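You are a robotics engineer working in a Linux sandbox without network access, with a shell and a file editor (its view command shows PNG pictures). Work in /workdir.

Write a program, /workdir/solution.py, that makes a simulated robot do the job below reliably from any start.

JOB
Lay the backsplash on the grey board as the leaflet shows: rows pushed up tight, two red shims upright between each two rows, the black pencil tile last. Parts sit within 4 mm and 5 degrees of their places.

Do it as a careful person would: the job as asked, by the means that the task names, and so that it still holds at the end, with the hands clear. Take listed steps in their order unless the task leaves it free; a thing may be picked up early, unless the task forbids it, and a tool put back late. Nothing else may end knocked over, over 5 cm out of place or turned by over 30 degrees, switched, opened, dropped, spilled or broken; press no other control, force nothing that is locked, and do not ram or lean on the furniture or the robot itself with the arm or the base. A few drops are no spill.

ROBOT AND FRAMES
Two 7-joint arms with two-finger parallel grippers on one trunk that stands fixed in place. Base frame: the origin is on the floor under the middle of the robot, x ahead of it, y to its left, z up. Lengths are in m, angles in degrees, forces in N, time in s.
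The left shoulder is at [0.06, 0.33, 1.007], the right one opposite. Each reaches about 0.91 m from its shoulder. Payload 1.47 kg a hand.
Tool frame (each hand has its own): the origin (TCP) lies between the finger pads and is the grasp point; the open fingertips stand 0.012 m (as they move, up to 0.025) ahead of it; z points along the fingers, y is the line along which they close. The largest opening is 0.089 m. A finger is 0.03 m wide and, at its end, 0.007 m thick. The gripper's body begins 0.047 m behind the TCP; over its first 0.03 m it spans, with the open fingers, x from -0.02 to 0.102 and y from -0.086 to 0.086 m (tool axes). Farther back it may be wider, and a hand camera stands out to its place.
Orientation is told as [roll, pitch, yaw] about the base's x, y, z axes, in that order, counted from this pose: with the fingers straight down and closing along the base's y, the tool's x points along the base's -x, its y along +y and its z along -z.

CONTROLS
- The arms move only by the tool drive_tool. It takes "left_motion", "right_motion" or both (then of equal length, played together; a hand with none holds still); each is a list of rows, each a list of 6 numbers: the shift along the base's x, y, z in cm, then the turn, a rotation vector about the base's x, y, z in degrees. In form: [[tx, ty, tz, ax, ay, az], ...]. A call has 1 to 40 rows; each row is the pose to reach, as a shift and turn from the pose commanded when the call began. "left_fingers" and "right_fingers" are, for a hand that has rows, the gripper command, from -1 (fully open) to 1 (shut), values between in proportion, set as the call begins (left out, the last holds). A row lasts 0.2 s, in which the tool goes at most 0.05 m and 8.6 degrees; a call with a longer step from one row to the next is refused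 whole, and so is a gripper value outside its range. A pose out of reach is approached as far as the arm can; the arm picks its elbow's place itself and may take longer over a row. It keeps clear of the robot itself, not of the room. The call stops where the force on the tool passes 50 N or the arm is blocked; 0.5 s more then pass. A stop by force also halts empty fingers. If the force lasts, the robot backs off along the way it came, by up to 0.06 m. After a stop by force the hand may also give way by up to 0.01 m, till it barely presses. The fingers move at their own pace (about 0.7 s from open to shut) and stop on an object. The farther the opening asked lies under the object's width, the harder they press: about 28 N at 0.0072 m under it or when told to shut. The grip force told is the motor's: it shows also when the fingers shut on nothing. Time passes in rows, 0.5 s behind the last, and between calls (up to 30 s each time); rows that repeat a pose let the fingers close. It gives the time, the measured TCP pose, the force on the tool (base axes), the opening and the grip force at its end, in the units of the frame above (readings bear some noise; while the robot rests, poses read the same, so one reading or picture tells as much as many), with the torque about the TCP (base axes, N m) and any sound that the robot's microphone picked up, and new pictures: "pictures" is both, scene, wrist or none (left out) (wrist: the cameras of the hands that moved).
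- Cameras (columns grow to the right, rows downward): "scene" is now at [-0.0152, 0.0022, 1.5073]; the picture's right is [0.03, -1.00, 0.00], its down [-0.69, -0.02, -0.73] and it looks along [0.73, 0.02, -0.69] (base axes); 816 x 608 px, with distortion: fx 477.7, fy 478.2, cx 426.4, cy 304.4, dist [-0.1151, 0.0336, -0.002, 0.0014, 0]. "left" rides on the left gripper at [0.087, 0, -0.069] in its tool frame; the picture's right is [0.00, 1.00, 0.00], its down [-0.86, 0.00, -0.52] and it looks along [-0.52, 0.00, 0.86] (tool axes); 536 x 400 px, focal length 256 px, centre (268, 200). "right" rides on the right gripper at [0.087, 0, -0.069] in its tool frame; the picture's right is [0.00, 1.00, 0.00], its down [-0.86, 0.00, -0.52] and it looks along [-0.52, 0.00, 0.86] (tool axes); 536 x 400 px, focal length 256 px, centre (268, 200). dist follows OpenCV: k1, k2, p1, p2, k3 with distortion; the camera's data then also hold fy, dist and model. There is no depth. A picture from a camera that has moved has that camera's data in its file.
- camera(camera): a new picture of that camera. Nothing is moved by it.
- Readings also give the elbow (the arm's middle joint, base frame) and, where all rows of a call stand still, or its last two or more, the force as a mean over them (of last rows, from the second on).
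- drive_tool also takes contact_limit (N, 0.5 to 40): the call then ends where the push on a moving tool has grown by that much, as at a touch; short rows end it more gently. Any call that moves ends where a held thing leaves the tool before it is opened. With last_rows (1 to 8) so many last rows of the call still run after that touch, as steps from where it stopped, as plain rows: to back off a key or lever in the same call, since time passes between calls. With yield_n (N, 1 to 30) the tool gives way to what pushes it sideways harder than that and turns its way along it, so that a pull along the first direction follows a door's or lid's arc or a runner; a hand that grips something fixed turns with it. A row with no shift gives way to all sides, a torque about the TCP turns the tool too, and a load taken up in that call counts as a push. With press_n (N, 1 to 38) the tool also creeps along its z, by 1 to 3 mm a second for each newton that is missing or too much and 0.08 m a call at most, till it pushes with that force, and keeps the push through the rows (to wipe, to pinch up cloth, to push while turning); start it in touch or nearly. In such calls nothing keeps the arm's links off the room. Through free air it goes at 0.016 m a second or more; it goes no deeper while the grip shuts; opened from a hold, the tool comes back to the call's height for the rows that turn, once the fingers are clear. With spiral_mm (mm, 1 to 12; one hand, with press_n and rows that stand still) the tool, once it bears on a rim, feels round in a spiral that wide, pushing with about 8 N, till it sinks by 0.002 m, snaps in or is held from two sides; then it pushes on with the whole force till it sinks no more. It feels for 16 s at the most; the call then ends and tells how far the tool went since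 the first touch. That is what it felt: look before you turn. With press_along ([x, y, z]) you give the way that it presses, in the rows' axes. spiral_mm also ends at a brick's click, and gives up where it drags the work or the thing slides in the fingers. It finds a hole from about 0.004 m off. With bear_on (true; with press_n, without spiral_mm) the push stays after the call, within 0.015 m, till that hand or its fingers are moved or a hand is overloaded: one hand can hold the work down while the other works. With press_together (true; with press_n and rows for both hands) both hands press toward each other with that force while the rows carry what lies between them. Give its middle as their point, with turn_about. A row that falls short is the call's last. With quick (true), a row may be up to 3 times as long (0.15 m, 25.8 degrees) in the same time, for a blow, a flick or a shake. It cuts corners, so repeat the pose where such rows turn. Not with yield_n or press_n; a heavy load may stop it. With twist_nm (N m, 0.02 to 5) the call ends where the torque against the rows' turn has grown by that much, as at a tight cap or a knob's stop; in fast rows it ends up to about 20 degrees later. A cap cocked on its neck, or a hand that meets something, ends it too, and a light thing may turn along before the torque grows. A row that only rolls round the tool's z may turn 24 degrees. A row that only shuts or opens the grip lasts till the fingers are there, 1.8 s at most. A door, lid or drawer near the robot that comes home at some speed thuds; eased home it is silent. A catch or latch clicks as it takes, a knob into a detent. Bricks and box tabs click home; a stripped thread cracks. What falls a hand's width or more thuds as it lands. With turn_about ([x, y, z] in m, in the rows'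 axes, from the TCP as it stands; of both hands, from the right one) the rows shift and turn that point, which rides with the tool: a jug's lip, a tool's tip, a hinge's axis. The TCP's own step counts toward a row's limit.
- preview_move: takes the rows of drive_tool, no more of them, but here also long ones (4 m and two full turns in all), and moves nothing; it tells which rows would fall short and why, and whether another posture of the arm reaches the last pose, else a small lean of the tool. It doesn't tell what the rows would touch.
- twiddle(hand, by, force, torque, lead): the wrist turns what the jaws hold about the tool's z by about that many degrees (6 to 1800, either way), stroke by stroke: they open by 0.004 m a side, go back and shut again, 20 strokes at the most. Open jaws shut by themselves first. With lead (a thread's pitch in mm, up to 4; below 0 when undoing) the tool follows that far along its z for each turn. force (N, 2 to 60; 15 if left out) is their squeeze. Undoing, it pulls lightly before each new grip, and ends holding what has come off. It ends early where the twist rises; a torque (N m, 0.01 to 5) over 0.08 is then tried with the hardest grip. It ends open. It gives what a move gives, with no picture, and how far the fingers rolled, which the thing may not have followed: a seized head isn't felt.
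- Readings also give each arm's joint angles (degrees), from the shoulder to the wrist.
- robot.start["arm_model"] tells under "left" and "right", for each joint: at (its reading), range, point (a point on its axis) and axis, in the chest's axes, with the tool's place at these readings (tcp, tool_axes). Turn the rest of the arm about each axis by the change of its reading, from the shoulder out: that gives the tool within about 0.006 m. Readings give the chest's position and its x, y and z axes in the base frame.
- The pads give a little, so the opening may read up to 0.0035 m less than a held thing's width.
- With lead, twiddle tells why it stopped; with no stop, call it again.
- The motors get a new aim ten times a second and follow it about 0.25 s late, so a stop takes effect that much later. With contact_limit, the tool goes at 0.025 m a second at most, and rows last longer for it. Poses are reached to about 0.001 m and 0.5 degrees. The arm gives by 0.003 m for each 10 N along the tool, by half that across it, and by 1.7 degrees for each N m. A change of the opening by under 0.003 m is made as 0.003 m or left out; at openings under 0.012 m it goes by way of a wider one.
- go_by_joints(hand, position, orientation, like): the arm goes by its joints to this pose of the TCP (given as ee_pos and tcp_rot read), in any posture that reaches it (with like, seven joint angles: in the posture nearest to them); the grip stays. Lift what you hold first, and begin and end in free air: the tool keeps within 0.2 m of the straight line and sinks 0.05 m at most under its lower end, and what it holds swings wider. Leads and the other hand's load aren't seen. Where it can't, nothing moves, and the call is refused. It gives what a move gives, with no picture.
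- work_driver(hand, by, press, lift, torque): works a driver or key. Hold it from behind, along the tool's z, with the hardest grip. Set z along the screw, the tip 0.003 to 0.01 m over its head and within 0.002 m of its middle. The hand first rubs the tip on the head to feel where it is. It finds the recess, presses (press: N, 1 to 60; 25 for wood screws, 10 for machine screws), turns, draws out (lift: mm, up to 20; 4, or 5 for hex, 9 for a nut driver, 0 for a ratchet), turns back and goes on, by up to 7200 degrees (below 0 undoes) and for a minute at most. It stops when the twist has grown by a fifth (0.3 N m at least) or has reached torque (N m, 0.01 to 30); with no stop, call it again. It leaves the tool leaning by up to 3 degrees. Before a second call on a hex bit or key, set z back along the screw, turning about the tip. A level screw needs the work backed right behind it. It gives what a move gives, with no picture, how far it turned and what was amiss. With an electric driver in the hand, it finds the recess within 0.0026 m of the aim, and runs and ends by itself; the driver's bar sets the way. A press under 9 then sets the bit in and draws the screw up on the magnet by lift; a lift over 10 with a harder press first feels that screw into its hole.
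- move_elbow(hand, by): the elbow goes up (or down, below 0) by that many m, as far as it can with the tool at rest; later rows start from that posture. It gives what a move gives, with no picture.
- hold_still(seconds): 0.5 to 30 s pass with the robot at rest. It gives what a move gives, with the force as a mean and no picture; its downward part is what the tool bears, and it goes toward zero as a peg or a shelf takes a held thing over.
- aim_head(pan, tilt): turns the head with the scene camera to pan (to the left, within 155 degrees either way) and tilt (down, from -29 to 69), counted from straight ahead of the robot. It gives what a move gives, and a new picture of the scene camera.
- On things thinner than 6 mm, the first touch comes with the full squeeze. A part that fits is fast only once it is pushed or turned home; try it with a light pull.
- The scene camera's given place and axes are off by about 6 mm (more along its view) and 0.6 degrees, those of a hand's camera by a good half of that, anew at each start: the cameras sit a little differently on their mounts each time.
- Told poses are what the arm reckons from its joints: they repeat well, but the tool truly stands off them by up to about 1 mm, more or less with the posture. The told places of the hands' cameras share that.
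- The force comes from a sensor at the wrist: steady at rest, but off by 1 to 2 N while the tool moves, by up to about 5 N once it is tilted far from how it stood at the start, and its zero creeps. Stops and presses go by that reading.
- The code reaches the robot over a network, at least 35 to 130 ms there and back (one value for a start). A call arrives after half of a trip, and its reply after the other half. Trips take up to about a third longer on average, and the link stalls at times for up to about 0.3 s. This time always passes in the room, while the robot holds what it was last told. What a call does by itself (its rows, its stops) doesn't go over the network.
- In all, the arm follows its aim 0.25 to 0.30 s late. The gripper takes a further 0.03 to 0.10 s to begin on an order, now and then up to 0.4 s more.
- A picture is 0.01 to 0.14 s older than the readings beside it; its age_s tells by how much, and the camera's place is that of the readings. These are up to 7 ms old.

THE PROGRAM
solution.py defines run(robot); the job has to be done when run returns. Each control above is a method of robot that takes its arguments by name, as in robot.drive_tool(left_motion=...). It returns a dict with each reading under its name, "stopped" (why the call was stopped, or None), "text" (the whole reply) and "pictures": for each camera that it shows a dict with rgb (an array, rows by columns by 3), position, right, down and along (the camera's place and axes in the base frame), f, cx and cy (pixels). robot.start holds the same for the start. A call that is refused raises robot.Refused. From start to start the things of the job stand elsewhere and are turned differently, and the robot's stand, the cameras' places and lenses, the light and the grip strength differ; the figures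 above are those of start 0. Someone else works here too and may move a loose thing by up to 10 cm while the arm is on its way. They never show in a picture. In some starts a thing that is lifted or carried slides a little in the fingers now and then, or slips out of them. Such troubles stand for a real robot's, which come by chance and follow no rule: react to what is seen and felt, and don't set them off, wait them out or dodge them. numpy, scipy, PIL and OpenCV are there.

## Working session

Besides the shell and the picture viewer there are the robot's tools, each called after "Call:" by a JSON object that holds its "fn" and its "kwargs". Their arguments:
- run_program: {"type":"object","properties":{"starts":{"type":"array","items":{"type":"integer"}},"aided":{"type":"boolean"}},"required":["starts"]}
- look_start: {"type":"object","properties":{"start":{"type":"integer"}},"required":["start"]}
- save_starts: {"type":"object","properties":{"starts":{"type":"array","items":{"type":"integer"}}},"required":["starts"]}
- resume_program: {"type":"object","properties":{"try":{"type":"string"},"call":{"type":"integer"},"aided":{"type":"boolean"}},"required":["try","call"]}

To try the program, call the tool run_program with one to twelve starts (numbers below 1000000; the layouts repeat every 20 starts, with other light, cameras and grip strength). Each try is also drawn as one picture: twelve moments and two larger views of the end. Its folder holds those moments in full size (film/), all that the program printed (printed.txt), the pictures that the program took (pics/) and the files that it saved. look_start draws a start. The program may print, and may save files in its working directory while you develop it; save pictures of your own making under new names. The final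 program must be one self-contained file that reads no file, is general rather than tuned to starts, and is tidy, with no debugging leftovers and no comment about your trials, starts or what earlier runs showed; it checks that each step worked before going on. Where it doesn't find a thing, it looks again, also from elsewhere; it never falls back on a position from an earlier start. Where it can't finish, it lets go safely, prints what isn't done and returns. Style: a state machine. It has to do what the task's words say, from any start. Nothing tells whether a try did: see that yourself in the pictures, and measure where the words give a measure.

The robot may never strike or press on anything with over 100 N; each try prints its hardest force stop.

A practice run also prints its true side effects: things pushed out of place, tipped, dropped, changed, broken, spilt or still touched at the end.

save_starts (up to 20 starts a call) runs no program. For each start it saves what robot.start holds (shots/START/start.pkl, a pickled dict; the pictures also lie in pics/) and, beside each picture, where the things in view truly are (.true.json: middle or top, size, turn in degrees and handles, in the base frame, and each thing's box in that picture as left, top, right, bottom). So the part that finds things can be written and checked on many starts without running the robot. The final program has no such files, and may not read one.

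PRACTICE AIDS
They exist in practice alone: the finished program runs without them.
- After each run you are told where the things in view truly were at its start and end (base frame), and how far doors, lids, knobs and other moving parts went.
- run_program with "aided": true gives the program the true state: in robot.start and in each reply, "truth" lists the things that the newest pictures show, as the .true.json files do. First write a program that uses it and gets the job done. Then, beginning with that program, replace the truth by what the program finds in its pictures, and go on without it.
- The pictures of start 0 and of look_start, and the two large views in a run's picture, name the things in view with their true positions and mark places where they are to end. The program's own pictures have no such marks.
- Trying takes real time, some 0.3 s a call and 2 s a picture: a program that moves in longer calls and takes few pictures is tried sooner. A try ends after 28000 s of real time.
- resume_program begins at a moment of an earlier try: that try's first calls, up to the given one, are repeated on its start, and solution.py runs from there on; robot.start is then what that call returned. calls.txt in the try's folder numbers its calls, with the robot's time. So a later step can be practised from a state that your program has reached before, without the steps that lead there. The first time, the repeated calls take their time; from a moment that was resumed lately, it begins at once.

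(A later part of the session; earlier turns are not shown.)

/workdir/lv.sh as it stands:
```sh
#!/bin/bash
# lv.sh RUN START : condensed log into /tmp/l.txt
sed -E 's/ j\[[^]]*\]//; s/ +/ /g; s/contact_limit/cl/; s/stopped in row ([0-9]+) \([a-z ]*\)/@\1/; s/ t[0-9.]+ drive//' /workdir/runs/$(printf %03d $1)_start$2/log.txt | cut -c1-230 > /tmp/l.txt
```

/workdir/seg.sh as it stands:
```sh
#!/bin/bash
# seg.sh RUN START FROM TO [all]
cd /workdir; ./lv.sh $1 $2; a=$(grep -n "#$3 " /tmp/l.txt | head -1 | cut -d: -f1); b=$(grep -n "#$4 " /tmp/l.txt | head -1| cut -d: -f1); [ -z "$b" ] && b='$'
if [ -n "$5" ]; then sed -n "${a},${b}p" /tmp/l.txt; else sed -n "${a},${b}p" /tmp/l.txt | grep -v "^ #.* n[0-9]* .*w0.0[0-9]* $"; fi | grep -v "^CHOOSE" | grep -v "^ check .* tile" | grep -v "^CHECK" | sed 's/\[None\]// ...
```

```bash
cd /workdir && ./seg.sh 37 62 160 700 | head -230
```

```text
 #160 r n5 [ 53.1 -110.3 92.3] rot[ -0.1 0. -90.3] F[0.5 0.4 0.6] w0.0261 PIC 
 TRUE blue half tile [ 25.2 -110. 4.9] 0.0 tilt 0
 TRUE tile shim [ 48.2 -110. 18.9] -90.0 tilt 25
 #161 r n19 [ 53.6 -110.5 95.8] rot[ -0.1 -0.1 179.9] F[ 0.5 -0.1 0.9] w0.0562 PIC 
 TRUE blue half tile [ 25.2 -110. 4.9] 0.0 tilt 0
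 TRUE tile shim [ 48.2 -110. 18.9] -90.0 tilt 25
 laid shim  [ 47.3 -110.2 18.8] rpy [-20.3 -0. 89.7] m0.96 err [-4.8 -0.2 -0.3]
PUSH [white tile of row 2 at -82 mm]
 #164 r n7 [127.9 -82.5 22. ] rot[ -0.1 -0.1 179.9] F[0.6 0.3 1.1] w0.0698 cl=4.0 
 #165 r n21 [119. -82.8 22.4] rot[ -0.2 0.3 180. ] F[1.3 0.5 0.1] w0.0698 cl=5.0 @19: TOUCH
 laid white tile  [ 79.2 -83.7 5. ] rpy [ 0. 0. 90.] m0.90 err [-0. -1.2 0. ]
APPROACH [shim of row 2 at +110 mm]
 #168 l n16 [293.9 227.3 91.9] rot[ 0.2 9.8 -179.4] F[-0.9 -0.3 0.7] w0.0566 PIC 
 seen shim  [295.1 228.1 13. ] rpy [ 0. 0. 90.] m1.00 ('left', array([-90., 0., 0.]), 0.018)
GRIP [shim of row 2 at +110 mm]
 #170 l n10 [295.1 227.3 40. ] rot[ 0. -0.2 90.3] F[-0.7 -0.1 1. ] w0.0152 cl=4.0 
CARRY [shim of row 2 at +110 mm]
 #174 l n16 [295.1 257.6 45.9] rot[ 0.6 41.8 90.5] F[-0.8 -0.1 0.5] w0.0043 cl=3.0 @16: TOUCH
 SETBACK TEST rack tip
RECOVER [shim of row 2 at +110 mm]
READ_RACK [shim of row 2 at +110 mm]
 #178 l n19 [278.6 288.8 99.9] rot[ 0.6 27.9 -179.3] F[-1.1 -0.1 0.7] w0.0889 PIC 
 TRUE tile shim [294. 290.1 12.9] -90.0 tilt 3
 #179 l n6 [198. 374. 99.9] rot[ 0.6 27.9 -179.3] F[-0.7 -0.1 0.7] w0.0889 PIC 
 #180 l n8 [198.8 204.5 100. ] rot[ 0.7 27.8 -179.3] F[-0.9 0. 0.5] w0.0889 PIC 
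 TRUE white tile [213.1 188.1 -6.1] 0.0 tilt 0
 RACK 290 m0.99 ; 352 m0.96 ; edge 254 m0.82 | TRUE [295. 352. 13.] t0 ; [294. 290. 13.] t3
 cpu 1.7
 #181 l n9 [149.8 -0. 130. ] rot[ 0.1 -0.5 -179.4] F[-0.4 0.1 0.6] w0.0000 PIC 
 #182 l n6 [ 9.6 0.2 129.8] rot[ 0.4 14.5 -179.6] F[-0.6 -0.3 0.7] w0.0000 PIC 
 TRUE green tile [ 25.2 -28. 4.9] 90.0 tilt 0
 check shim  [ 52.1 -110.5 20. ] rpy [ 0.2 0. 89.6] m0.98 err [ 0. -0.5 -0.4]
APPROACH [shim of row 2 at +110 mm]
 #183 l n18 [295.4 352.6 89.1] rot[ 0.4 -0.1 -179.5] F[-0.7 -0.5 0.6] w0.0562 PIC 
 TRUE tile shim [295. 352.1 12.9] -90.0 tilt 0
 seen shim  [294.1 352.2 13. ] rpy [ 0. 0. 90.] m1.00 ('left', array([-90., 0., 0.]), 0.018)
GRIP [shim of row 2 at +110 mm]
 #185 l n10 [294.3 352.1 39.9] rot[ 0. -0.3 90.5] F[-0.6 -0.4 1. ] w0.0152 cl=4.0 
CARRY [shim of row 2 at +110 mm]
 #187 l n17 [282.7 341.7 98.2] rot[ 0. -0.3 90.5] F[-0.7 -0.2 0.3] w0.0000 @5: the held thing left the tool
 SETBACK a part slipped from the left hand
RECOVER [shim of row 2 at +110 mm]
READ_RACK [shim of row 2 at +110 mm]
 #190 l n20 [278. 289.9 99.8] rot[ 0.5 27.9 -179.4] F[-0.7 -0.1 0.6] w0.0885 PIC 
 TRUE tile shim [294. 290.1 12.9] -90.0 tilt 3
 #191 l n6 [197.8 374.3 99.9] rot[ 0.5 27.9 -179.4] F[-0.5 0.2 0.7] w0.0885 PIC 
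 #192 l n8 [198.8 204.6 99.4] rot[ 0.6 27.9 -179.4] F[-0.4 0.1 0.7] w0.0885 PIC 
 TRUE white tile [213.1 188.1 -6.1] 0.0 tilt 0
 RACK 290 m0.96 ; edge 254 m0.82 | TRUE [333. 358. -9.] t90 ; [294. 290. 13.] t3
 cpu 1.6
SEEK [shim of row 2 at +110 mm]
 #194 camera
 #195 l n15 [315.5 353.6 99.8] rot[ 0.5 27.8 -179.3] F[-1.1 0.2 0.6] w0.0885 PIC 
 TRUE tile shim [333. 358.2 -9.1] -96.0 tilt 90
 #196 l n6 [235.6 438.1 99.9] rot[ 0.5 27.8 -179.4] F[-1. -0.1 0.8] w0.0885 PIC 
 #197 l n8 [235.5 268.8 99.7] rot[ 0.4 27.8 -179.4] F[-0.8 0.2 0.6] w0.0885 PIC 
 examined [330. 353. -0.] -> ('shim  [333. 358.6 -8.9] rpy [ 0. 0. 174.5] m0.93', (0.04, 0.026, 0.0042)) | TRUE tile shim [333. 358.2 -9.1] y-96 t90.0
APPROACH 
 #198 l n7 [342.8 357.3 77.3] rot[ -0.2 -0.4 175.2] F[-0.8 -0.2 0.8] w0.0558 PIC 
 TRUE tile shim [333. 358.2 -9.1] -96.0 tilt 90
 seen shim  [331.9 358.5 -8.9] rpy [ 0. 0. 174.7] m0.94 ('left', array([-5.3, 0. , 0. ]), 0.018)
GRIP 
 #200 l n24 [342.3 357.9 13.7] rot[ -0.1 -0.3 175.2] F[-1. -0.3 1.3] w0.0367 cl=4.0 @23: TOUCH
PARK 
 #204 l n27 [135.3 269.6 14.6] rot[-0.1 -0.6 90.8] F[-0.9 -0.2 0.9] w0.0261 cl=3.0 @19: TOUCH
STAND_UP 
 #209 l n13 [249.6 351.1 82.6] rot[ -0.3 27.9 180. ] F[-0.9 0.2 0.6] w0.0889 PIC 
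 TRUE white half tile [235. 374.1 -6.1] -8.0 tilt 0
 #212 l n14 [135.6 266.9 17.5] rot[ 0. -24.9 89.8] F[-0.9 -0.3 1.3] w0.0374 cl=4.0 @12: TOUCH
 #219 l n15 [267.9 350.8 27.8] rot[ -0.4 65.2 179.7] F[-1.8 0.9 0.9] w0.0261 cl=2.5 
SEEK 
 #224 camera
 #225 l n14 [296.3 360. 99.7] rot[ 0.3 27.7 -179.9] F[-0.9 0.1 1. ] w0.0889 PIC 
 TRUE tile shim [295. 350.1 12.9] -90.0 tilt 0
 #226 l n6 [216. 444.1 100.1] rot[ 0.2 27.7 -179.9] F[-0.7 0. 0.7] w0.0889 PIC 
 #227 l n8 [215.8 275. 100. ] rot[ 0.1 28.2 180. ] F[-1.2 0.3 0.7] w0.0889 PIC 
 examined [311. 360. -0.] -> ('shim  [294.8 350.6 13. ] rpy [ 0.9 -0. 90.2] m0.97', (0.026, 0.0042, 0.04)) | TRUE tile shim [295. 350.1 12.9] y-90 t0.0
 #228 l n12 [149.5 -0.2 129.5] rot[ -0.1 0. -179.9] F[-0.6 0.1 0.6] w0.0000 PIC 
 #229 l n6 [ 10. 0.1 130.4] rot[ 0. 15. -180.] F[-0.6 0.1 0.7] w0.0000 PIC 
 TRUE green tile [ 25.2 -28. 4.9] 90.0 tilt 0
 check shim  [ 52.1 -110.2 20. ] rpy [ 0.3 0. 89.5] m1.00 err [-0. -0.2 -0.5]
APPROACH [shim of row 2 at +110 mm]
 #230 l n18 [294.6 351.2 89.2] rot[ 0.1 0.2 -179.6] F[-1.1 -0.4 0.7] w0.0562 PIC 
 TRUE tile shim [295. 350.1 12.9] -90.0 tilt 0
 seen shim  [294.1 350.6 13. ] rpy [ 0.9 -0. 90.2] m1.00 ('left', array([-89.9, -0. , 0.9]), 0.018)
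GRIP [shim of row 2 at +110 mm]
 #232 l n10 [294.6 350.7 40.2] rot[ 1. 0. 90.1] F[-0.8 -0.2 0.7] w0.0156 cl=4.0 
CARRY [shim of row 2 at +110 mm]
SET_DOWN [shim of row 2 at +110 mm]
 #237 l n11 [ 53.5 109.8 50.9] rot[-0.1 -0.1 90.2] F[-0.9 -0.4 0.6] w0.0043 cl=3.0 
 #238 l n13 [ 53.9 109.7 47.3] rot[-0.1 -0.1 90.2] F[-0.7 -0.2 0.9] w0.0043 cl=3.0 @7: TOUCH
INSPECT [shim of row 2 at +110 mm]
 #240 l n5 [ 53.1 109.8 92.2] rot[-0.1 -0.1 90.2] F[-0.8 -0.2 0.5] w0.0261 PIC 
 TRUE green half tile [ 82.1 110. 4.9] -90.0 tilt 0
 TRUE tile shim [ 49.1 110. 19.9] -90.0 tilt 16
 #241 l n19 [ 53.6 110.2 95.9] rot[ 0. 0. 179.7] F[-0.5 -0.1 0.7] w0.0562 PIC 
 TRUE green half tile [ 82.1 110. 4.9] -90.0 tilt 0
 TRUE tile shim [ 49.1 110. 19.9] -90.0 tilt 16
 laid shim  [ 49.2 109.9 19.5] rpy [-13.2 0.1 90.5] m0.94 err [-2.9 -0.1 0.5]
PUSH [green half tile of row 2 at +110 mm]
 #244 l n7 [127.5 109.9 28.6] rot[ 0. 0. 179.7] F[-0.8 -0.4 0.8] w0.0261 cl=4.0 
 #245 l n23 [119.7 110.4 28.9] rot[ 0.1 0.1 179.8] F[ 0.6 -0.3 0.6] w0.0261 cl=7.0 @19: TOUCH
 laid green half tile  [ 79.2 109.7 5. ] rpy [ 0. 0. 90.] m0.90 err [ 0. -0.3 0. ]
PUSH [white tile of row 2 at +28 mm]
 #249 l n7 [130.4 26.9 21.9] rot[ 0.1 0.1 179.9] F[-0.8 -0.2 0.6] w0.0706 cl=4.0 
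 #250 l n18 [120.2 27.4 21.5] rot[ 0.1 0.1 179.9] F[-0.6 -0.3 0.8] w0.0706 cl=5.0 
 laid white tile  [79.8 28.1 5. ] rpy [ 0. 0. 90.] m0.90 err [-0. 0.6 0. ]
 #252 l n4 [150. -0. 130.2] rot[ 0.1 0.2 179.9] F[-0.4 -0.1 0.6] w0.0000 PIC 
 #253 l n6 [ 10.4 0.1 129.8] rot[ 0.1 14.9 180. ] F[-0.7 0.1 0.8] w0.0000 PIC 
 TRUE green tile [ 25.2 -28. 4.9] 90.0 tilt 0
 check shim  [ 52.2 109.9 20. ] rpy [ 0.7 -0. 90.9] m1.00 err [ 0.1 -0.1 0.9]
 check shim  [ 52. -110.2 20. ] rpy [ 0.3 0. 89.6] m1.00 err [-0.1 -0.2 -0.4]
APPROACH [blue tile of row 3 at +82 mm]
 #255 r n12 [ 193.8 -415.9 76.9] rot[ -0.3 0.1 165.7] F[0.2 0.3 1.1] w0.0800 PIC 
 TRUE blue tile [ 194.4 -415.9 -6.1] -14.0 tilt 0
 seen blue tile  [ 192.8 -414.8 -6. ] rpy [ 0. 0. -14.3] m1.00 ('right', array([-14.4, 0. , 0. ]), 0.018)
GRIP [blue tile of row 3 at +82 mm]
 #257 r n6 [ 193. -414.7 14.6] rot[ -0.3 0.1 165.7] F[0.2 0.2 1. ] w0.0608 cl=4.0 
CARRY [blue tile of row 3 at +82 mm]
SET_DOWN [blue tile of row 3 at +82 mm]
 #262 r n11 [140.8 79.5 28.5] rot[ -0.2 0.1 -90.3] F[0.4 0.1 0.4] w0.0499 cl=3.0 
 #263 r n4 [141.1 81.7 28.9] rot[ -0.3 0.1 -90.3] F[ 0.3 -1.9 0.6] w0.0499 cl=3.0 
 #264 r n13 [141.1 81.7 28.5] rot[ -0.3 0.1 -90.2] F[ 0.1 -1.1 0.8] w0.0499 cl=3.0 @4: TOUCH
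INSPECT [blue tile of row 3 at +82 mm]
 #266 r n5 [141. 82.8 88.4] rot[ -0.2 0.1 -90.2] F[0.1 0.5 1. ] w0.0542 PIC 
 TRUE blue tile [141.1 83.1 4.9] 90.0 tilt 0
 laid blue tile  [141.4 82.7 5. ] rpy [ 0. 0. 89.7] m1.00 err [ 8. 0.2 -0.3]
APPROACH [green half tile of row 3 at -110 mm]
 #267 r n17 [ 228.7 -319.4 77.4] rot[ -0.2 0.2 -168.2] F[0.3 0.5 1.2] w0.0803 PIC 
 TRUE green half tile [ 230.3 -319.9 -6.1] 12.0 tilt 0
 seen green half tile  [ 229.3 -319.8 -6. ] rpy [ 0. 0. 11.8] m1.00 ('right', array([11.8, 0. , 0. ]), 0.018)
GRIP [green half tile of row 3 at -110 mm]
 #269 r n8 [ 229.2 -319.4 14.3] rot[ -0.2 0. -168.3] F[0. 0.3 0.9] w0.0612 cl=4.0 
CARRY [green half tile of row 3 at -110 mm]
SET_DOWN [green half tile of row 3 at -110 mm]
 #274 r n11 [ 140.6 -107. 28.3] rot[ -0.1 0. -90.3] F[0.4 0.1 0.9] w0.0499 cl=3.0 
 #275 r n4 [ 140.7 -109.2 28.5] rot[ -0.1 0. -90.3] F[0.4 0.3 0.7] w0.0499 cl=3.0 
 #276 r n13 [ 140.9 -109.9 25.4] rot[ -0.1 0. -90.3] F[0.1 0.1 1.5] w0.0499 cl=3.0 @8: TOUCH
INSPECT [green half tile of row 3 at -110 mm]
 #278 r n5 [ 140.5 -108.8 85.3] rot[ 0. 0. -90.3] F[0.3 0.3 1.1] w0.0538 PIC 
 TRUE green half tile [ 141.2 -109.9 4.9] 90.0 tilt 0
 laid green half tile  [ 141.2 -108.2 5. ] rpy [ 0. 0. 89.8] m1.00 err [ 7.8 1.8 -0.2]
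SHIFT [green half tile of row 3 at -110 mm]
 #281 r n16 [ 141.4 -108.1 35.2] rot[ -0.3 -0.1 179.6] F[-0.7 0.2 3.2] w0.0121 cl=3.0 @13: TOUCH
 #282 r n4 [ 142. -109.5 34.9] rot[ -0.4 0. 179.7] F[-0.8 1.6 4.5] w0.0121 press_n=5 
INSPECT [green half tile of row 3 at -110 mm]
 #284 r n5 [ 140.6 -110.7 110. ] rot[ -0.3 -0.1 179.6] F[0. 0. 0.9] w0.0121 PIC 
 TRUE green half tile [ 141.2 -110.9 4.9] 90.0 tilt 0
 laid green half tile  [ 140.3 -109.9 5. ] rpy [ 0. 0. 89.8] m1.00 err [ 6.9 0.1 -0.2]
APPROACH [white tile of row 3 at -28 mm]
 #286 l n9 [ 28.7 408.2 77.2] rot[ 0.2 0. -166.9] F[-0.7 0.2 0.9] w0.0796 PIC 
 TRUE white tile [ 28.9 408. -6.1] 14.0 tilt 0
 seen white tile  [ 28. 408.1 -6. ] rpy [ 0. 0. 13.8] m1.00 ('left', array([13.8, 0. , 0. ]), 0.018)
GRIP [white tile of row 3 at -28 mm]
 #288 l n6 [ 27.9 408.5 14.3] rot[ 0.2 0. -166.4] F[-0.7 0.2 0.9] w0.0608 cl=4.0 
CARRY [white tile of row 3 at -28 mm]
SET_DOWN [white tile of row 3 at -28 mm]
 #293 l n11 [140.8 -27.4 28.2] rot[ 0. 0.3 89.8] F[-0.5 0.1 0.1] w0.0499 cl=3.0 
 #294 l n13 [140.6 -27.6 25.5] rot[ 0. 0.2 89.8] F[-0.3 0.3 1.2] w0.0499 cl=3.0 @7: TOUCH
INSPECT [white tile of row 3 at -28 mm]
 #296 l n5 [140.4 -27.7 85.8] rot[ 0. 0.2 89.8] F[-0.5 0.1 0.7] w0.0542 PIC 
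 TRUE white tile [140.2 -27.9 4.9] -90.0 tilt 0
 laid white tile  [140.8 -28.4 5. ] rpy [ 0. 0. 89.9] m1.00 err [ 6.2 -0.9 -0.1]
PUSH [blue tile of row 3 at +82 mm]
 #299 l n7 [187.6 82.5 21.8] rot[ 0.2 0.2 179.6] F[-0.8 0.2 1.2] w0.0706 cl=4.0 
 #300 l n17 [177.3 83. 22. ] rot[ 0.1 0.3 179.5] F[-0.5 0.1 1.1] w0.0706 cl=5.0 
 laid blue tile  [136.8 82.7 5. ] rpy [ 0. 0. 90.] m0.90 err [3.4 0.2 0. ]
PUSH [green half tile of row 3 at -110 mm]
 #306 r n7 [ 185.7 -110.1 28.1] rot[ -0.1 0. -179.8] F[0.1 0.6 1.2] w0.0261 cl=4.0 
 #307 r n15 [ 176.8 -110.2 28.6] rot[ -0.1 0.1 -179.8] F[0.4 0.5 1.1] w0.0261 cl=7.0 
 laid green half tile  [ 136.3 -109.9 5. ] rpy [ 0. 0. 90.] m0.90 err [2.9 0.1 0. ]
APPROACH [shim of row 3 at -110 mm]
 #309 r n9 [ 295.3 -290.5 91.2] rot[ -0.1 10.1 -179.8] F[-0.1 0.9 1.4] w0.0562 PIC 
 TRUE tile shim [ 295.3 -289.9 12.9] -90.0 tilt 0
 seen shim  [ 294.8 -289.5 13. ] rpy [ 0. 0. 90.] m1.00 ('right', array([90., 0., 0.]), 0.018)
GRIP [shim of row 3 at -110 mm]
 #311 r n10 [ 294.9 -289.7 40.4] rot[ 0.1 0.2 -89.8] F[0.2 0.6 1.5] w0.0152 cl=4.0 
CARRY [shim of row 3 at -110 mm]
 SETBACK TEST rack shove
RECOVER [shim of row 3 at -110 mm]
READ_RACK [shim of row 3 at -110 mm]
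 #317 r n20 [ 279.2 -289.7 100.2] rot[ -0.1 28. -179.9] F[0.3 0.8 1.2] w0.0889 PIC 
 #318 r n6 [ 199.8 -205.3 99.9] rot[ -0.1 28. -179.8] F[0.2 0.6 1.2] w0.0889 PIC 
 #319 r n8 [ 199.2 -375.3 100.2] rot[ -0.2 27.9 -179.9] F[0.1 1.1 1.4] w0.0889 PIC 
 RACK -329 m0.98 ; -354 m0.74 | TRUE [ 295. -329. 13.] t1
 cpu 1.6
 #320 r n15 [150.3 0.2 130. ] rot[ 0. -0.1 -180. ] F[0.6 0.8 1.2] w0.0000 PIC 
 TRUE white tile [140.2 -27.9 4.9] -90.0 tilt 0
 #321 r n6 [ 10. -0.7 129.8] rot[ -0.2 15. 180. ] F[0.3 0.9 1.4] w0.0000 PIC 
 TRUE green tile [ 25.2 -28. 4.9] 90.0 tilt 0
 check shim  [ 52. 110.5 20. ] rpy [-0. 0. 90.7] m1.00 err [-0.1 0.5 0.7]
 check shim  [ 51.8 -110. 20. ] rpy [-0.4 -0. 89.6] m1.00 err [-0.3 0. -0.4]
APPROACH [shim of row 3 at -110 mm]
 #322 r n17 [ 294.7 -328.6 89.6] rot[ 0.1 0.3 -179.8] F[-0.1 1.1 1.2] w0.0562 PIC 
 TRUE tile shim [ 295.3 -328.9 12.9] -90.0 tilt 1
 seen shim  [ 295.4 -328.3 13. ] rpy [ 0. 0. 90.] m1.00 ('right', array([90., 0., 0.]), 0.018)
GRIP [shim of row 3 at -110 mm]
 #324 r n10 [ 295.2 -322.1 40.3] rot[ 0. -0.1 -90. ] F[0.3 0.9 1.3] w0.0148 cl=4.0 
CARRY [shim of row 3 at -110 mm]
SET_DOWN [shim of row 3 at -110 mm]
 #329 r n11 [ 107.6 -103.7 50.4] rot[ -0.1 -0.2 -90. ] F[0.4 0.8 1.2] w0.0043 cl=3.0 
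 #330 r n12 [ 108.2 -103.3 47.2] rot[ 0. -0.1 -90. ] F[0.2 0.6 1.3] w0.0043 cl=3.0 @6: TOUCH
INSPECT [shim of row 3 at -110 mm]
 #332 r n5 [ 107.1 -103.5 92.2] rot[ 0. -0.1 -90. ] F[0.4 0.7 1. ] w0.0261 PIC 
 TRUE white tile [ 79.2 -83. 4.9] -90.0 tilt 0
 TRUE green half tile [ 137.2 -110.9 4.9] 90.0 tilt 0
 TRUE tile shim [ 103.2 -110. 18.9] -90.0 tilt 20
 #333 r n19 [ 107.8 -110. 96.2] rot[ -0.1 0. -180. ] F[0.2 0.6 1.2] w0.0562 PIC 
 TRUE green half tile [ 137.2 -110.9 4.9] 90.0 tilt 0
 TRUE tile shim [ 103.2 -110. 18.9] -90.0 tilt 20
 laid shim  [ 102.7 -109.7 19.1] rpy [-17. -0.1 89.3] m0.96 err [-3.6 0.3 -0.7]
PUSH [green half tile of row 3 at -110 mm]
 #336 r n7 [ 181.4 -109.9 28.1] rot[ -0.1 0. -180. ] F[0.4 0.4 1.8] w0.0261 cl=4.0 
 #337 r n22 [ 173.3 -110.5 29. ] rot[ -0.3 0.4 179.9] F[1.9 0.6 1.1] w0.0261 cl=7.0 @21: TOUCH
 laid green half tile  [ 133.4 -109.9 5. ] rpy [ 0. 0. 90.] m0.90 err [0. 0.1 0. ]
APPROACH [shim of row 3 at +110 mm]
 #340 l n15 [293.8 290. 91.3] rot[ 0.1 10.1 180. ] F[-0.6 0.1 1. ] w0.0566 PIC 
 TRUE tile shim [296. 290.1 12.9] -90.0 tilt 3
 seen shim  [297.4 290.6 13. ] rpy [ 0. 0. 90.] m0.90 ('left', array([-90., 0., 0.]), 0.018)
GRIP [shim of row 3 at +110 mm]
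 #342 l n10 [298.1 296.8 40.5] rot[-0.1 0.1 90. ] F[-0.3 0.1 0.7] w0.0152 cl=4.0 
CARRY [shim of row 3 at +110 mm]
 #346 l n16 [297.2 330. 41.9] rot[-0.1 41.8 89.7] F[-0.8 0.1 0.7] w0.0043 cl=3.0 @16: TOUCH
 SETBACK TEST rack both
RECOVER [shim of row 3 at +110 mm]
READ_RACK [shim of row 3 at +110 mm]
 #350 l n19 [278.5 289.7 99.8] rot[ 0.2 28. 179.8] F[-0.7 0.4 1. ] w0.0885 PIC 
 TRUE tile shim [295. 320.1 5.9] 101.0 tilt 90
 #351 l n6 [198.4 373.7 99.9] rot[ 0.1 28. 179.8] F[-0.7 -0.2 1.3] w0.0885 PIC 
 #352 l n8 [198.9 204.4 99.9] rot[ 0. 28. 179.8] F[-0.8 0.2 0.8] w0.0885 PIC 
```

```bash
cd /workdir && cat src/c_arm.py
```

```text
# ------------------------------------------------------------------------------------------------------- arms
# A pose is (x, y, z, heading, tilt, roll).  The heading points from the fingers to the hand camera.  The tilt leans
# the hand away from that side, about the line along which the fingers close, and the roll leans it along that line.

WIDEST = 0.0889
FINGER_WIDTH, FINGER_THICKNESS = 0.031, 0.007
EASY_STRETCH, LONGEST_STRETCH = 0.615, 0.651          # from the shoulder to the wrist
ELBOW_UP, WRIST_BACK = [-20, -45, 0, 145, 0, 80, -20], [0, 45, 0, 135, 0, -70, 0]          # joint angles


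class Setback(Exception):
    """A step went otherwise than planned; the job looks at the bench anew."""


def pose_at(point, heading, tilt=0.0, roll=0.0):
    return np.append(point, (heading, tilt, roll))


def shifted(pose, by):
    return pose + pose_at(by, 0)


def raised(pose, by):
    return shifted(pose, by * UP)


def at_height(pose, z):
    return raised(pose, z - pose[2])


def tool_frame(position, orientation):
    return Frame(np.array(position, float),
                 Rotation.from_euler("xyz", orientation, degrees=True).as_matrix() * (-1, 1, -1))


def frame_of(pose):
    return tool_frame(pose[:3], (pose[5], pose[4], pose[3] + 180))


def pose_of(tool):
    roll, tilt, yaw = Rotation.from_matrix(tool.axes * (-1, 1, -1)).as_euler("xyz", degrees=True)
    return pose_at(tool.origin, wrap(yaw - 180, 360), tilt, roll)


def fingertip(opening):
    """How far the fingertips stand ahead of the grasp point."""
    return np.interp(opening, (0, 0.004, 0.018, 0.031, 0.05, 0.067, 0.089),
                     (0.0245, 0.0251, 0.0257, 0.0251, 0.0231, 0.0198, 0.0127))


def hang(opening, tilt):
    """How far the lowest corner of the fingers lies under the grasp point."""
    return fingertip(opening) * np.cos(np.radians(tilt)) + FINGER_WIDTH / 2 * abs(np.sin(np.radians(tilt)))


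def pose_on(tips, opening, tilt):
    """The pose that has the lowest corner of the fingers in the plane of a frame, heading along its first axis."""
    return pose_of(Frame(tips.outward(hang(opening, tilt) * UP), tips.axes @ frame_of(pose_at(UP, 0, tilt)).axes))


class Arm:
    """One arm with its gripper and camera.  It keeps track of the pose that the motors were last told."""

    def __init__(self, robot, side):
        self.robot, self.side = robot, side
        self.sign = 1 if side == "left" else -1
        self.shoulder = np.array([0.06, 0.33 * self.sign, 1.007])
        self.rest_pose = pose_at((0.30, 0.42 * self.sign, 1.02), 0)
        self.reply = robot.start
        self.pose, self.told = pose_of(self.tool), self.tool
        self.mount, self.grey = np.zeros(6), None

    def reading(self, name):
        return np.array(self.reply[f"{self.side}_{name}"], float)

    @property
    def tool(self):
        return tool_frame(self.reading("ee_pos"), self.reading("tcp_rot"))

    @property
    def opening(self):
        return float(self.reading("grip_width"))

    @property
    def drift(self):
        """How far the shoulder's joints are off their middles; they drift as the arm picks its elbow's place."""
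        return abs(self.reading("joint angles")[[0, 2]]).max()

    @property
    def bent_back(self):
        """Whether the wrist has passed through the straight, from where only a move by the joints brings it back."""
        return self.reading("joint angles")[5] < 0

    def holds(self, width):
        """Whether the shut fingers have stopped on a thing of this width."""
        return abs(self.opening - width + 0.0005) < 0.0025

    def handy(self, heading):
        """Of a heading and its opposite, the one that suits the wrist."""
        return wrap(heading + 20 * self.sign, 180) - 20 * self.sign

    def stretch(self, pose):
        """The distance from the shoulder to the wrist joint when the tool is a little above a pose."""
        axis = frame_of(pose).axes[:, 2]
        flange = pose[:3] + 0.04 * UP - 0.247 * axis - self.shoulder
        across = flange - (flange @ axis) * axis
        return np.linalg.norm(flange - 0.076 * across / np.linalg.norm(across))

    def reaches(self, pose):
        """Whether a pose is in reach; a hand that leans far back needs more distance from the shoulder."""
        return np.interp(pose[4], (28, 65), (0.15, 0.235)) < self.stretch(pose) < LONGEST_STRETCH

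    def go(self, pose, posture):
        """Go by the joints to a pose, in the posture nearest to the given one; if refused, ask from nearer by."""
        for _ in range(4):
            try:
                self.reply = self.robot.go_by_joints(hand=self.side, position=pose[:3].tolist(), like=posture,
                                                     orientation=[pose[5], pose[4], wrap(pose[3] + 180, 360)])
            except self.robot.Refused:
                self.glide(raised(self.pose + (pose - self.pose) * (0.25, 0.25, 0, 0.25, 0, 0), 0.03))
            else:
                self.pose, self.told = pose, frame_of(pose)
                self.arrived()
                return
        self.glide(pose)

    def home(self):
        self.go(self.rest_pose, ELBOW_UP)

    def arrived(self):
        """Whether the tool is at the pose that it was told; if not, the record goes on from where it is."""
        aim, tool = frame_of(self.pose), self.tool
        if np.linalg.norm(tool.origin - aim.origin) < 0.008 and abs(tool.axes - aim.axes).max() < 0.07:
            return True
        self.pose, self.told = pose_of(tool), tool
        return False

    def rest(self):
        """Leave the bench free for the other arm and for the head camera, and undo an awkward posture."""
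        if not np.allclose(self.pose, self.rest_pose):
            clear = at_height(self.pose, max(self.pose[2], 0.89 if self.bent_back else 0.85))
            self.glide(*([clear] if self.bent_back else [clear, self.rest_pose]))
            if self.bent_back or self.drift > 25:
                self.home()

    def drive(self, poses, opening=None, look=False, **options):
        """Play one row for each pose; tells why the arm was stopped, if it was."""
        if opening is not None:
            options[f"{self.side}_fingers"] = float(np.clip(1 - 2 * opening / WIDEST, -1, 1))
        while poses:
            count = 1
            while count < min(len(poses), 40) and abs(poses[count][3] - self.pose[3]) < 150:
                count += 1
            batch, poses = poses[:count], poses[count:]
            options[f"{self.side}_motion"] = [
                np.append((tool.origin - self.told.origin) * 100,
                          Rotation.from_matrix(tool.axes @ self.told.axes.T).as_rotvec(degrees=True)).tolist()
                for tool in map(frame_of, batch)]
            self.reply = self.robot.drive_tool(pictures="wrist" if look and not poses else "none", **options)
            self.follow(batch, bearing="press_n" in options)
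            stopped, arrived = self.reply["stopped"], self.arrived()
            if "left the tool" in (stopped or ""):
                raise Setback(f"a part slipped from the {self.side} hand")
            if stopped:
                return stopped
            if not arrived:
                raise Setback(f"the {self.side} arm fell short of its aim")
        return None

    def follow(self, batch, bearing):
        """Bring the record of the told pose up to date after a call."""
        tool, self.pose, path = self.tool, batch[-1], np.array([self.pose] + batch)
        if self.reply["stopped"]:
            path = np.concatenate([np.linspace(a, b, 20) for a, b in zip(path, path[1:])])
            misses = wrap(path - pose_of(tool), 360) * np.repeat((1, 0.002), 3)
            self.pose = path[np.linalg.norm(misses, axis=1).argmin()]
        if bearing:
            self.pose = at_height(self.pose, tool.origin[2])
        self.told = frame_of(self.pose)
        if not bearing and np.linalg.norm(self.reading("ft_force")) < 3.5:
            error = tool.origin - self.told.origin
            self.told = Frame(self.told.origin + error * np.where(abs(error) > 0.0015, 1, 0.2), self.told.axes)
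            if Rotation.from_matrix(tool.axes @ self.told.axes.T).magnitude() > np.radians(0.9):
                self.told.axes = tool.axes

    def glide(self, *waypoints, opening=None, look=False):
        """Move through free air, easing in and out of each waypoint."""
        poses, start = [], self.pose
        for goal in waypoints:
            change = goal - start
            count = int(np.ceil(max(np.linalg.norm(change[:3]) / 0.028, np.linalg.norm(change[3:]) / 5.2)))
            shares = np.linspace(0, 1, count + (count == 1) + 1)[1:]
            poses += [start + change * s * s * (3 - 2 * s) for s in shares]
            start = goal
        stopped = self.drive(poses + [start], opening, look)
        if stopped:
            raise Setback(f"the {self.side} arm was stopped: {stopped}")
        return self.view() if look else None

    def creep(self, *waypoints, step=0.001, **options):
        """Move slowly along straight lines; tells why the arm was stopped, if it was."""
        poses, start = [], self.pose
        for goal in waypoints:
            change = goal - start
            count = int(np.ceil(max(np.linalg.norm(change[:3]) / step, np.linalg.norm(change[3:]) / 0.7, 1)))
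            poses += list(np.linspace(start, goal, count + 1)[1:])
            start = goal
        return self.drive(poses, **options)

    def feel(self, *waypoints, step=0.001, limit=3.0):
        """Creep until something is touched; tells whether it was."""
        return bool(self.creep(*waypoints, step=step, contact_limit=limit))

    def set_fingers(self, opening):
        """Move the fingers; a stop by force halts them, so they are then told once more."""
        if self.drive([self.pose] * 4, opening) and self.drive([self.pose] * 4, opening):
            raise Setback(f"the {self.side} fingers were stopped")

    def view(self):
        """The hand camera's picture in the last reply, with the fingers masked."""
        gap, tip = self.opening / 2 - 0.001, fingertip(self.opening)
        blocks = ((0.0165, 0.0135, -0.03, tip + 0.001), (0.020, 0.024, -0.04, -0.008), (0.020, 0.035, -0.05, -0.028))
        hidden = [self.tool.outward([(x, sign * y, z) for x in (-half, half) for y in (gap, gap + thick) for z in zs])
                  for sign in (-1, 1) for half, thick, *zs in blocks]
        return View(self.reply["pictures"][self.side], self.mount, self.grey, hidden)
```

```bash
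cd /workdir && cat src/b_vision.py
```

```text
# ----------------------------------------------------------------------------------------------------- vision

def ramp(values, low, high):
    return np.clip((values - low) / (high - low), 0, 1)


def softened(misses):
    """Misses with the large ones shrunk, so that outliers weigh little in a sum of squares."""
    return np.sign(misses) * np.sqrt(np.log1p(misses ** 2))


class View:
    """A picture with its camera's pose, corrected for the way the camera sits on its mount."""

    def __init__(self, picture, mount=np.zeros(6), grey=None, hidden=()):
        self.picture = picture
        self.logs = np.log(np.asarray(picture["rgb"], np.float32) + 5)
        self.grey = np.zeros(3, np.float32) if grey is None else grey
        self.signals = {}
        self.remount(mount)
        self.clear = np.zeros(self.logs.shape[:2], np.float32)
        self.clear[2:-2, 2:-2] = 1
        self.clear[self.silhouette(hidden) > 0] = 0

    def remount(self, mount):
        told = Frame(np.array(self.picture["position"], float),
                     np.column_stack([self.picture[k] for k in ("right", "down", "along")]))
        self.camera = Frame(told.outward(mount[:3]), told.axes @ Rotation.from_rotvec(mount[3:]).as_matrix())

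    def project(self, points):
        local, lens = self.camera.inward(points), self.picture
        depth = np.maximum(local[..., 2], 0.01)
        x, y = local[..., 0] / depth, local[..., 1] / depth
        if lens.get("dist") is not None:
            k1, k2, p1, p2, k3 = lens["dist"]
            r2 = x * x + y * y
            gain = 1 + r2 * (k1 + r2 * (k2 + r2 * k3))
            x, y = (x * gain + 2 * p1 * x * y + p2 * (r2 + 2 * x * x),
                    y * gain + p1 * (r2 + 2 * y * y) + 2 * p2 * x * y)
        return np.stack([lens["f"] * x + lens["cx"], lens.get("fy", lens["f"]) * y + lens["cy"]], -1)

    def silhouette(self, blocks):
        """A mask of the pixels that some blocks take up, each given by its corners."""
        mask = np.zeros(self.clear.shape, np.uint8)
        for corners in blocks:
            cv2.fillConvexPoly(mask, cv2.convexHull((4 * self.project(corners)).astype(np.int32)), 1, shift=2)
        return mask

    @staticmethod
    def read(image, pixels):
        """Values of an image at a two-dimensional array of pixel positions."""
        pixels = pixels.astype(np.float32)
        return cv2.remap(image, pixels[..., 0], pixels[..., 1], cv2.INTER_LINEAR)

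    def signal(self, colour):
        """An image that runs from 0 to about 1 with the likeness to a colour; the board serves as grey card."""
        if colour not in self.signals:
            r, g, b = np.moveaxis(self.logs - self.grey, -1, 0)
            light, cool, green = (r + g + b) / 3, b - r, g - (r + b) / 2
            neutral = np.minimum(ramp(-cool, -0.30, -0.12), ramp(-green, -0.14, -0.07))
            self.signals[colour] = {
                "grey": lambda: ramp(cool, 0.0, 0.4),
                "white": lambda: ramp(b, -0.3, 0.45) * neutral,
                "green": lambda: ramp(green, 0.02, 0.17) * ramp(cool, -0.40, -0.15),
                "blue": lambda: ramp(cool, -0.05, 0.35) * ramp(-green, -0.14, -0.06),
                "black": lambda: ramp(-r, 0.0, 0.7) * ramp(cool, -0.45, -0.2) * neutral,
                "red": lambda: ramp(r - g, 0.25, 0.9),
                "bare": lambda: ramp(-abs(cool + 0.22), -0.105, -0.045) * ramp(light, -0.5, -0.25) * neutral,
            }[colour]().astype(np.float32)
        return self.signals[colour]

    def unexplained(self, colour, known):
        """The signal of a colour, apart from what the known parts account for; bare clay does not pass for white."""
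        blocks = [part.outward(CORNERS * (part.half + 0.003)) for part in known if part.kind.colour == colour]
        signal = self.signal(colour) * self.clear * (1 - self.silhouette(blocks))
        return signal * (1 - self.signal("bare")) if colour == "white" else signal

    def mean_logs(self, points):
        """The median log colour at those of the points that are in sight."""
        pixels = self.project(points.reshape(1, -1, 3))
        return np.median(self.read(self.logs, pixels)[self.read(self.clear, pixels) > 0.99], axis=0)


def search(view, kind, frame, span_u, span_v, floor, known=(), cell=0.002):
    """Further parts of a kind that lie flat at the height floor within two spans of a frame, the best first."""
    length, width, height = kind.size
    border = int(np.hypot(length, width) / 2 / cell) + 8
    us, vs = (np.arange(low - border * cell, high + border * cell, cell) for low, high in (span_u, span_v))
    points = frame.outward(lattice(us, vs))
    points[..., 2] = floor + (kind.glaze.foot + height) / 2
    pixels = view.project(points)
    plan, seen = view.read(view.signal(kind.colour), pixels), view.read(view.clear, pixels) > 0.99
    fresh = view.read(view.unexplained(kind.colour, known), pixels)
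    core = cv2.blur(plan * seen, (int(0.6 * width / cell) | 1,) * 2) > 0.4
    core[:border] = core[-border:] = core[:, :border] = core[:, -border:] = False
    middles = np.argwhere(core)
    if not len(middles):
        return []
    inside, outside = (cv2.blur(np.where(seen, image, fill).astype(np.float32), (2, 2)).ravel()
                       for image, fill in (((plan + 3 * fresh) / 4, 0.2), (fresh, 0.6)))
    along, across = np.linspace(-1, 1, 12) * (length / 2 - 0.005), np.linspace(-1, 1, 6) * (width / 2 - 0.005)
    strips = [lattice(along, [sign * (width / 2 + 0.0055)]) for sign in (-1, 1)]
    strips += [lattice([sign * (length / 2 + 0.0055)], across) for sign in (-1, 1)]
    index = middles @ (len(vs), 1)
    yaws = np.arange(-kind.turn / 2, kind.turn / 2, np.degrees(0.004 / length))

    def mean(image, offsets, yaw):
        steps = np.ceil(offsets.reshape(-1, 3) @ spin(yaw)[:2].T / cell).astype(int) @ (len(vs), 1)
        return image[index[:, None] + steps].mean(1)

    scores = []
    for yaw in yaws:
        around = np.array([mean(outside, strip, yaw) for strip in strips])
        scores.append(mean(inside, lattice(along, across), yaw) - (around.max(0) + around.mean(0)) / 2)
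    best, turns = np.max(scores, 0), yaws[np.argmax(scores, 0)]
    found = []
    while best.max() > 0.28:
        k = best.argmax()
        origin = np.append(points[tuple(middles[k])][:2], floor + height / 2)
        found.append(Part(origin, spin(frame.yaw + turns[k]), kind, best[k]))
        best[found[-1].distance(points[middles[:, 0], middles[:, 1]]) < 0.4 * width] = 0
    return found


def red_patches(view, frame, span_u, span_v, z, known=(), cell=0.001):
    """The middles of further shim-sized red patches within two spans of a frame, taken to lie at height z."""
    points = frame.outward(lattice(np.arange(*span_u, cell), np.arange(*span_v, cell)))
    points[..., 2] = z
    red = (view.read(view.unexplained("red", known), view.project(points)) > 0.4).astype(np.uint8)
    count, labels = cv2.connectedComponents(cv2.morphologyEx(red, cv2.MORPH_OPEN, np.ones((5, 5))))
    patches = sorted((points[labels == label] for label in range(1, count)), key=len, reverse=True)
    return [patch.mean(0) for patch in patches if 0.0001 < len(patch) * cell ** 2 < 0.003]


def outline(view, part, above):
    """Points (in the part's axes) on the edges that bound the part's colour in a view, with the edges' ways."""
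    foot, _, radius, rim = part.kind.glaze
    half = part.half - (rim, rim, 0)
    bounds = np.array([UP * foot - half, half])
    eye = part.inward(view.camera.origin)
    facing = np.array([eye < bounds[0], eye > bounds[1]])
    points, ways = [], []
    for way, (a, b) in enumerate(((1, 2), (0, 2), (0, 1))):
        low, high = bounds[:, way]
        for i, j in ((0, 0), (0, 1), (1, 0), (1, 1)):
            if facing[i, a] == facing[j, b] or high - low < 0.0125:
                continue
            corner, outward, direction = np.zeros(3), np.zeros(3), np.eye(3)[way]
            corner[[a, b]], outward[[a, b]] = (bounds[i, a], bounds[j, b]), (2 * i - 1, 2 * j - 1)
            if outward[2] > 0:
                normal = np.cross(direction, eye - corner)
                corner += radius * (normal * np.sign(normal @ outward) / np.linalg.norm(normal) - outward)
            stations = np.linspace(low + 0.003, high - 0.003, int(np.clip((high - low) / 0.002, 8, 30)))
            points += [corner + direction * station for station in stations]
            ways += [direction] * len(stations)
    keep = part.outward(points)[:, 2] > above
    return np.array(points)[keep], np.array(ways)[keep]


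Edges = namedtuple("Edges", "points pixels normals strengths doubts")


def edges(view, part, reach, above):
    """Where the colour ends across a part's outline, up to reach away from it."""
    points, ways = outline(view, part, above)
    if not len(points):
        return Edges(points, np.zeros((0, 2)), np.zeros((0, 2)), np.zeros(0), np.zeros(0))
    pixels = view.project(part.outward(points))
    tangents = view.project(part.outward(points + 0.001 * ways)) - pixels
    tangents /= np.linalg.norm(tangents, axis=1, keepdims=True) + 1e-9
    normals = tangents[:, ::-1] * (1, -1)
    normals *= np.sign(((pixels - view.project(part.origin)) * normals).sum(1, keepdims=True))
    foot, doubt, *_ = part.kind.glaze
    lower = points - UP * doubt * np.isclose(points[:, 2:] + part.half[2], foot)
    doubts = abs(((view.project(part.outward(lower)) - pixels) * normals).sum(1))

    span = max(2.5, reach * view.picture["f"] / np.linalg.norm(part.origin - view.camera.origin))
    offsets = np.arange(-np.ceil(span) - 2, np.ceil(span) + 2.1, 0.5)
    lines = pixels[:, None] + offsets[:, None] * normals[:, None]
    profiles = np.mean([view.read(view.signal(part.kind.colour), lines + k * tangents[:, None]) for k in (-1, 0, 1)], 0)
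    seen = view.read(view.clear, lines) > 0.99
    drops = (profiles[:, :-6] - profiles[:, 6:] + profiles[:, 2:-4] - profiles[:, 4:-2]) * (seen[:, :-6] & seen[:, 6:])
    offsets = offsets[3:-3]
    peak = np.clip((drops * (1 - 0.3 * (offsets / span) ** 2)).argmax(1), 1, len(offsets) - 2)
    before, top, after = (drops[np.arange(len(points)), peak + k] for k in (-1, 0, 1))
    shifts = offsets[peak] + 0.25 * np.clip((after - before) / np.maximum(2 * top - before - after, 1e-6), -2, 2)
    keep = seen[:, seen.shape[1] // 2 - 4:seen.shape[1] // 2 + 5].all(1)
    return Edges(*(values[keep] for values in (points, pixels + shifts[:, None] * normals, normals, top, doubts)))


# How far a part may be off along and about its own axes; it turns about the middle of its underside.
FLAT, UNTURNED = (0.01, 0.01, 0, 0, 0, 10), (0.01, 0.01, 0, 0, 0, 0)
LEANING, ANY_WAY = (0.008, 0.001, 0, 8, 0, 1), (0.01, 0.01, 0.01, 10, 10, 10)


def refine(views, part, freedom=FLAT, reach=0.008, above=-np.inf, start=(0, 0, 0, 0, 0, 0)):
    """Fit a part's outline to the pictures; its match is the share of the outline that they bear out."""
    scale = np.array(freedom, float)

    def moved(steps):
        change, foot = steps * scale, -part.half * UP
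        turn = Rotation.from_rotvec(change[3:], degrees=True).as_matrix()
        return replace(part, origin=part.outward(change[:3] + foot - turn @ foot), axes=part.axes @ turn)

    def misses(steps, found):
        guess = moved(steps)
        return np.concatenate([((view.project(guess.outward(edge.points)) - edge.pixels) * edge.normals).sum(1)
                               / np.hypot(1, edge.doubts / 1.5) for view, edge in zip(views, found)])

    steps = np.array(start, float)
    for span, softness in ((reach, 3.0), (reach * 0.6, 2.0), (reach * 0.3, 1.5), (0.0015, 1.5)):
        found = [edges(view, moved(steps), span, above) for view in views]
        strong = np.concatenate([edge.strengths for edge in found]) > 0.2
        if strong.sum() < 8:
            return replace(part, match=0.0)
        steps = least_squares(lambda s: np.append(softened(misses(s, found)[strong] / softness), s), steps,
                              max_nfev=15).x
    return replace(moved(steps), match=np.mean(strong & (abs(misses(steps, found)) < 1.8)))


def best_match(parts):
    return max(parts, key=lambda part: part.match, default=None)


def fit_standing(views, shim, above):
    """Fit an upright shim that may lean either way; only what is above a height is in sight."""
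    return best_match(refine(views, shim, LEANING, above=above, start=(0, 0, 0, lean, 0, 0)) for lean in (0, -2, 2))


def red_masks(views, near, known):
    """In each view, the red pixels about a point that belong to none of the known shims."""
    return [(view.unexplained("red", known) > 0.5) * view.silhouette([near + 0.045 * CORNERS]) for view in views]


def triangulate(views, masks, near):
    """The point in line with the middles of the masks."""
    middles = [np.argwhere(mask).mean(0)[::-1] for mask in masks]
    return least_squares(lambda point: np.ravel([view.project(point) for view in views] - np.array(middles)),
                         near, x_scale=0.001).x


def overlap(views, masks, shim):
    """How well a shim's silhouettes agree with the masks, from 0 to 1."""
    drawn = [view.silhouette(shim.outward(SHIM_BLOCKS)) for view in views]
    shared = sum(cv2.countNonZero(mask & shape) for mask, shape in zip(masks, drawn))
    return shared / (sum(map(cv2.countNonZero, masks + drawn)) - shared)


def fit_fallen(views, masks, middle):
    """The shim, in whatever attitude, that agrees best with the masks."""
    agreement = partial(overlap, views, masks)
    attitudes = Rotation.from_quat(np.random.default_rng(0).normal(size=(1500, 4))).as_matrix()
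    guesses = sorted((Part(middle - 0.002 * axes[:, 2], axes, SHIM) for axes in attitudes), key=agreement)
    return max((refine(views, guess, ANY_WAY, 0.005) for guess in guesses[-12:]), key=agreement)


def find_groove(view, guess, cell=0.0002):
    """The middle of a rack's dark groove near a frame whose first axis runs across it."""
    points = guess.outward(lattice(np.arange(-0.01, 0.01, cell), np.linspace(-0.012, 0.012, 13)))
    width = round(GROOVE / cell)
    light = np.convolve(view.read(view.logs[..., 0], view.project(points)).mean(1), np.ones(width), "valid")
    return points[light.argmin() + width // 2].mean(0)


def find_screw(view, guess, radius):
    """The point at which a view shows a dark screw head on a batten, within radius of a guess, or None."""
    cell, rim = 0.0004, 18
    steps = np.arange(-int(radius / cell) - rim, int(radius / cell) + rim + 1) * cell
    points = guess + lattice(steps, steps)
    pixels = view.project(points)
    red = view.read(np.exp(view.logs[..., 0]), pixels)
    offsets = lattice(*[np.arange(-rim, rim + 1) * cell] * 2)
    distance = np.linalg.norm(offsets, axis=-1)
    ring, disc = ((distance > 0.0052) & (distance < 0.007)).astype(np.uint8), (distance < 0.0018).astype(np.uint8)
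    around = cv2.erode(red * (view.read(view.clear, pixels) > 0.99), ring)
    score = ((around - cv2.dilate(red, disc)) / (around + 10))[rim:-rim, rim:-rim]
    i, j = np.unravel_index(score.argmax(), score.shape)
    if score[i, j] < 0.2:
        return None
    patch = red[i:i + 2 * rim + 1, j:j + 2 * rim + 1]
    bright, dark = np.median(patch[ring > 0]), patch[disc > 0].mean()
    weights = ramp((bright - patch) / (bright - dark), 0.25, 0.75) * (distance < 0.0062)
    return points[i + rim, j + rim] + np.tensordot(weights, offsets, 2) / weights.sum()
```

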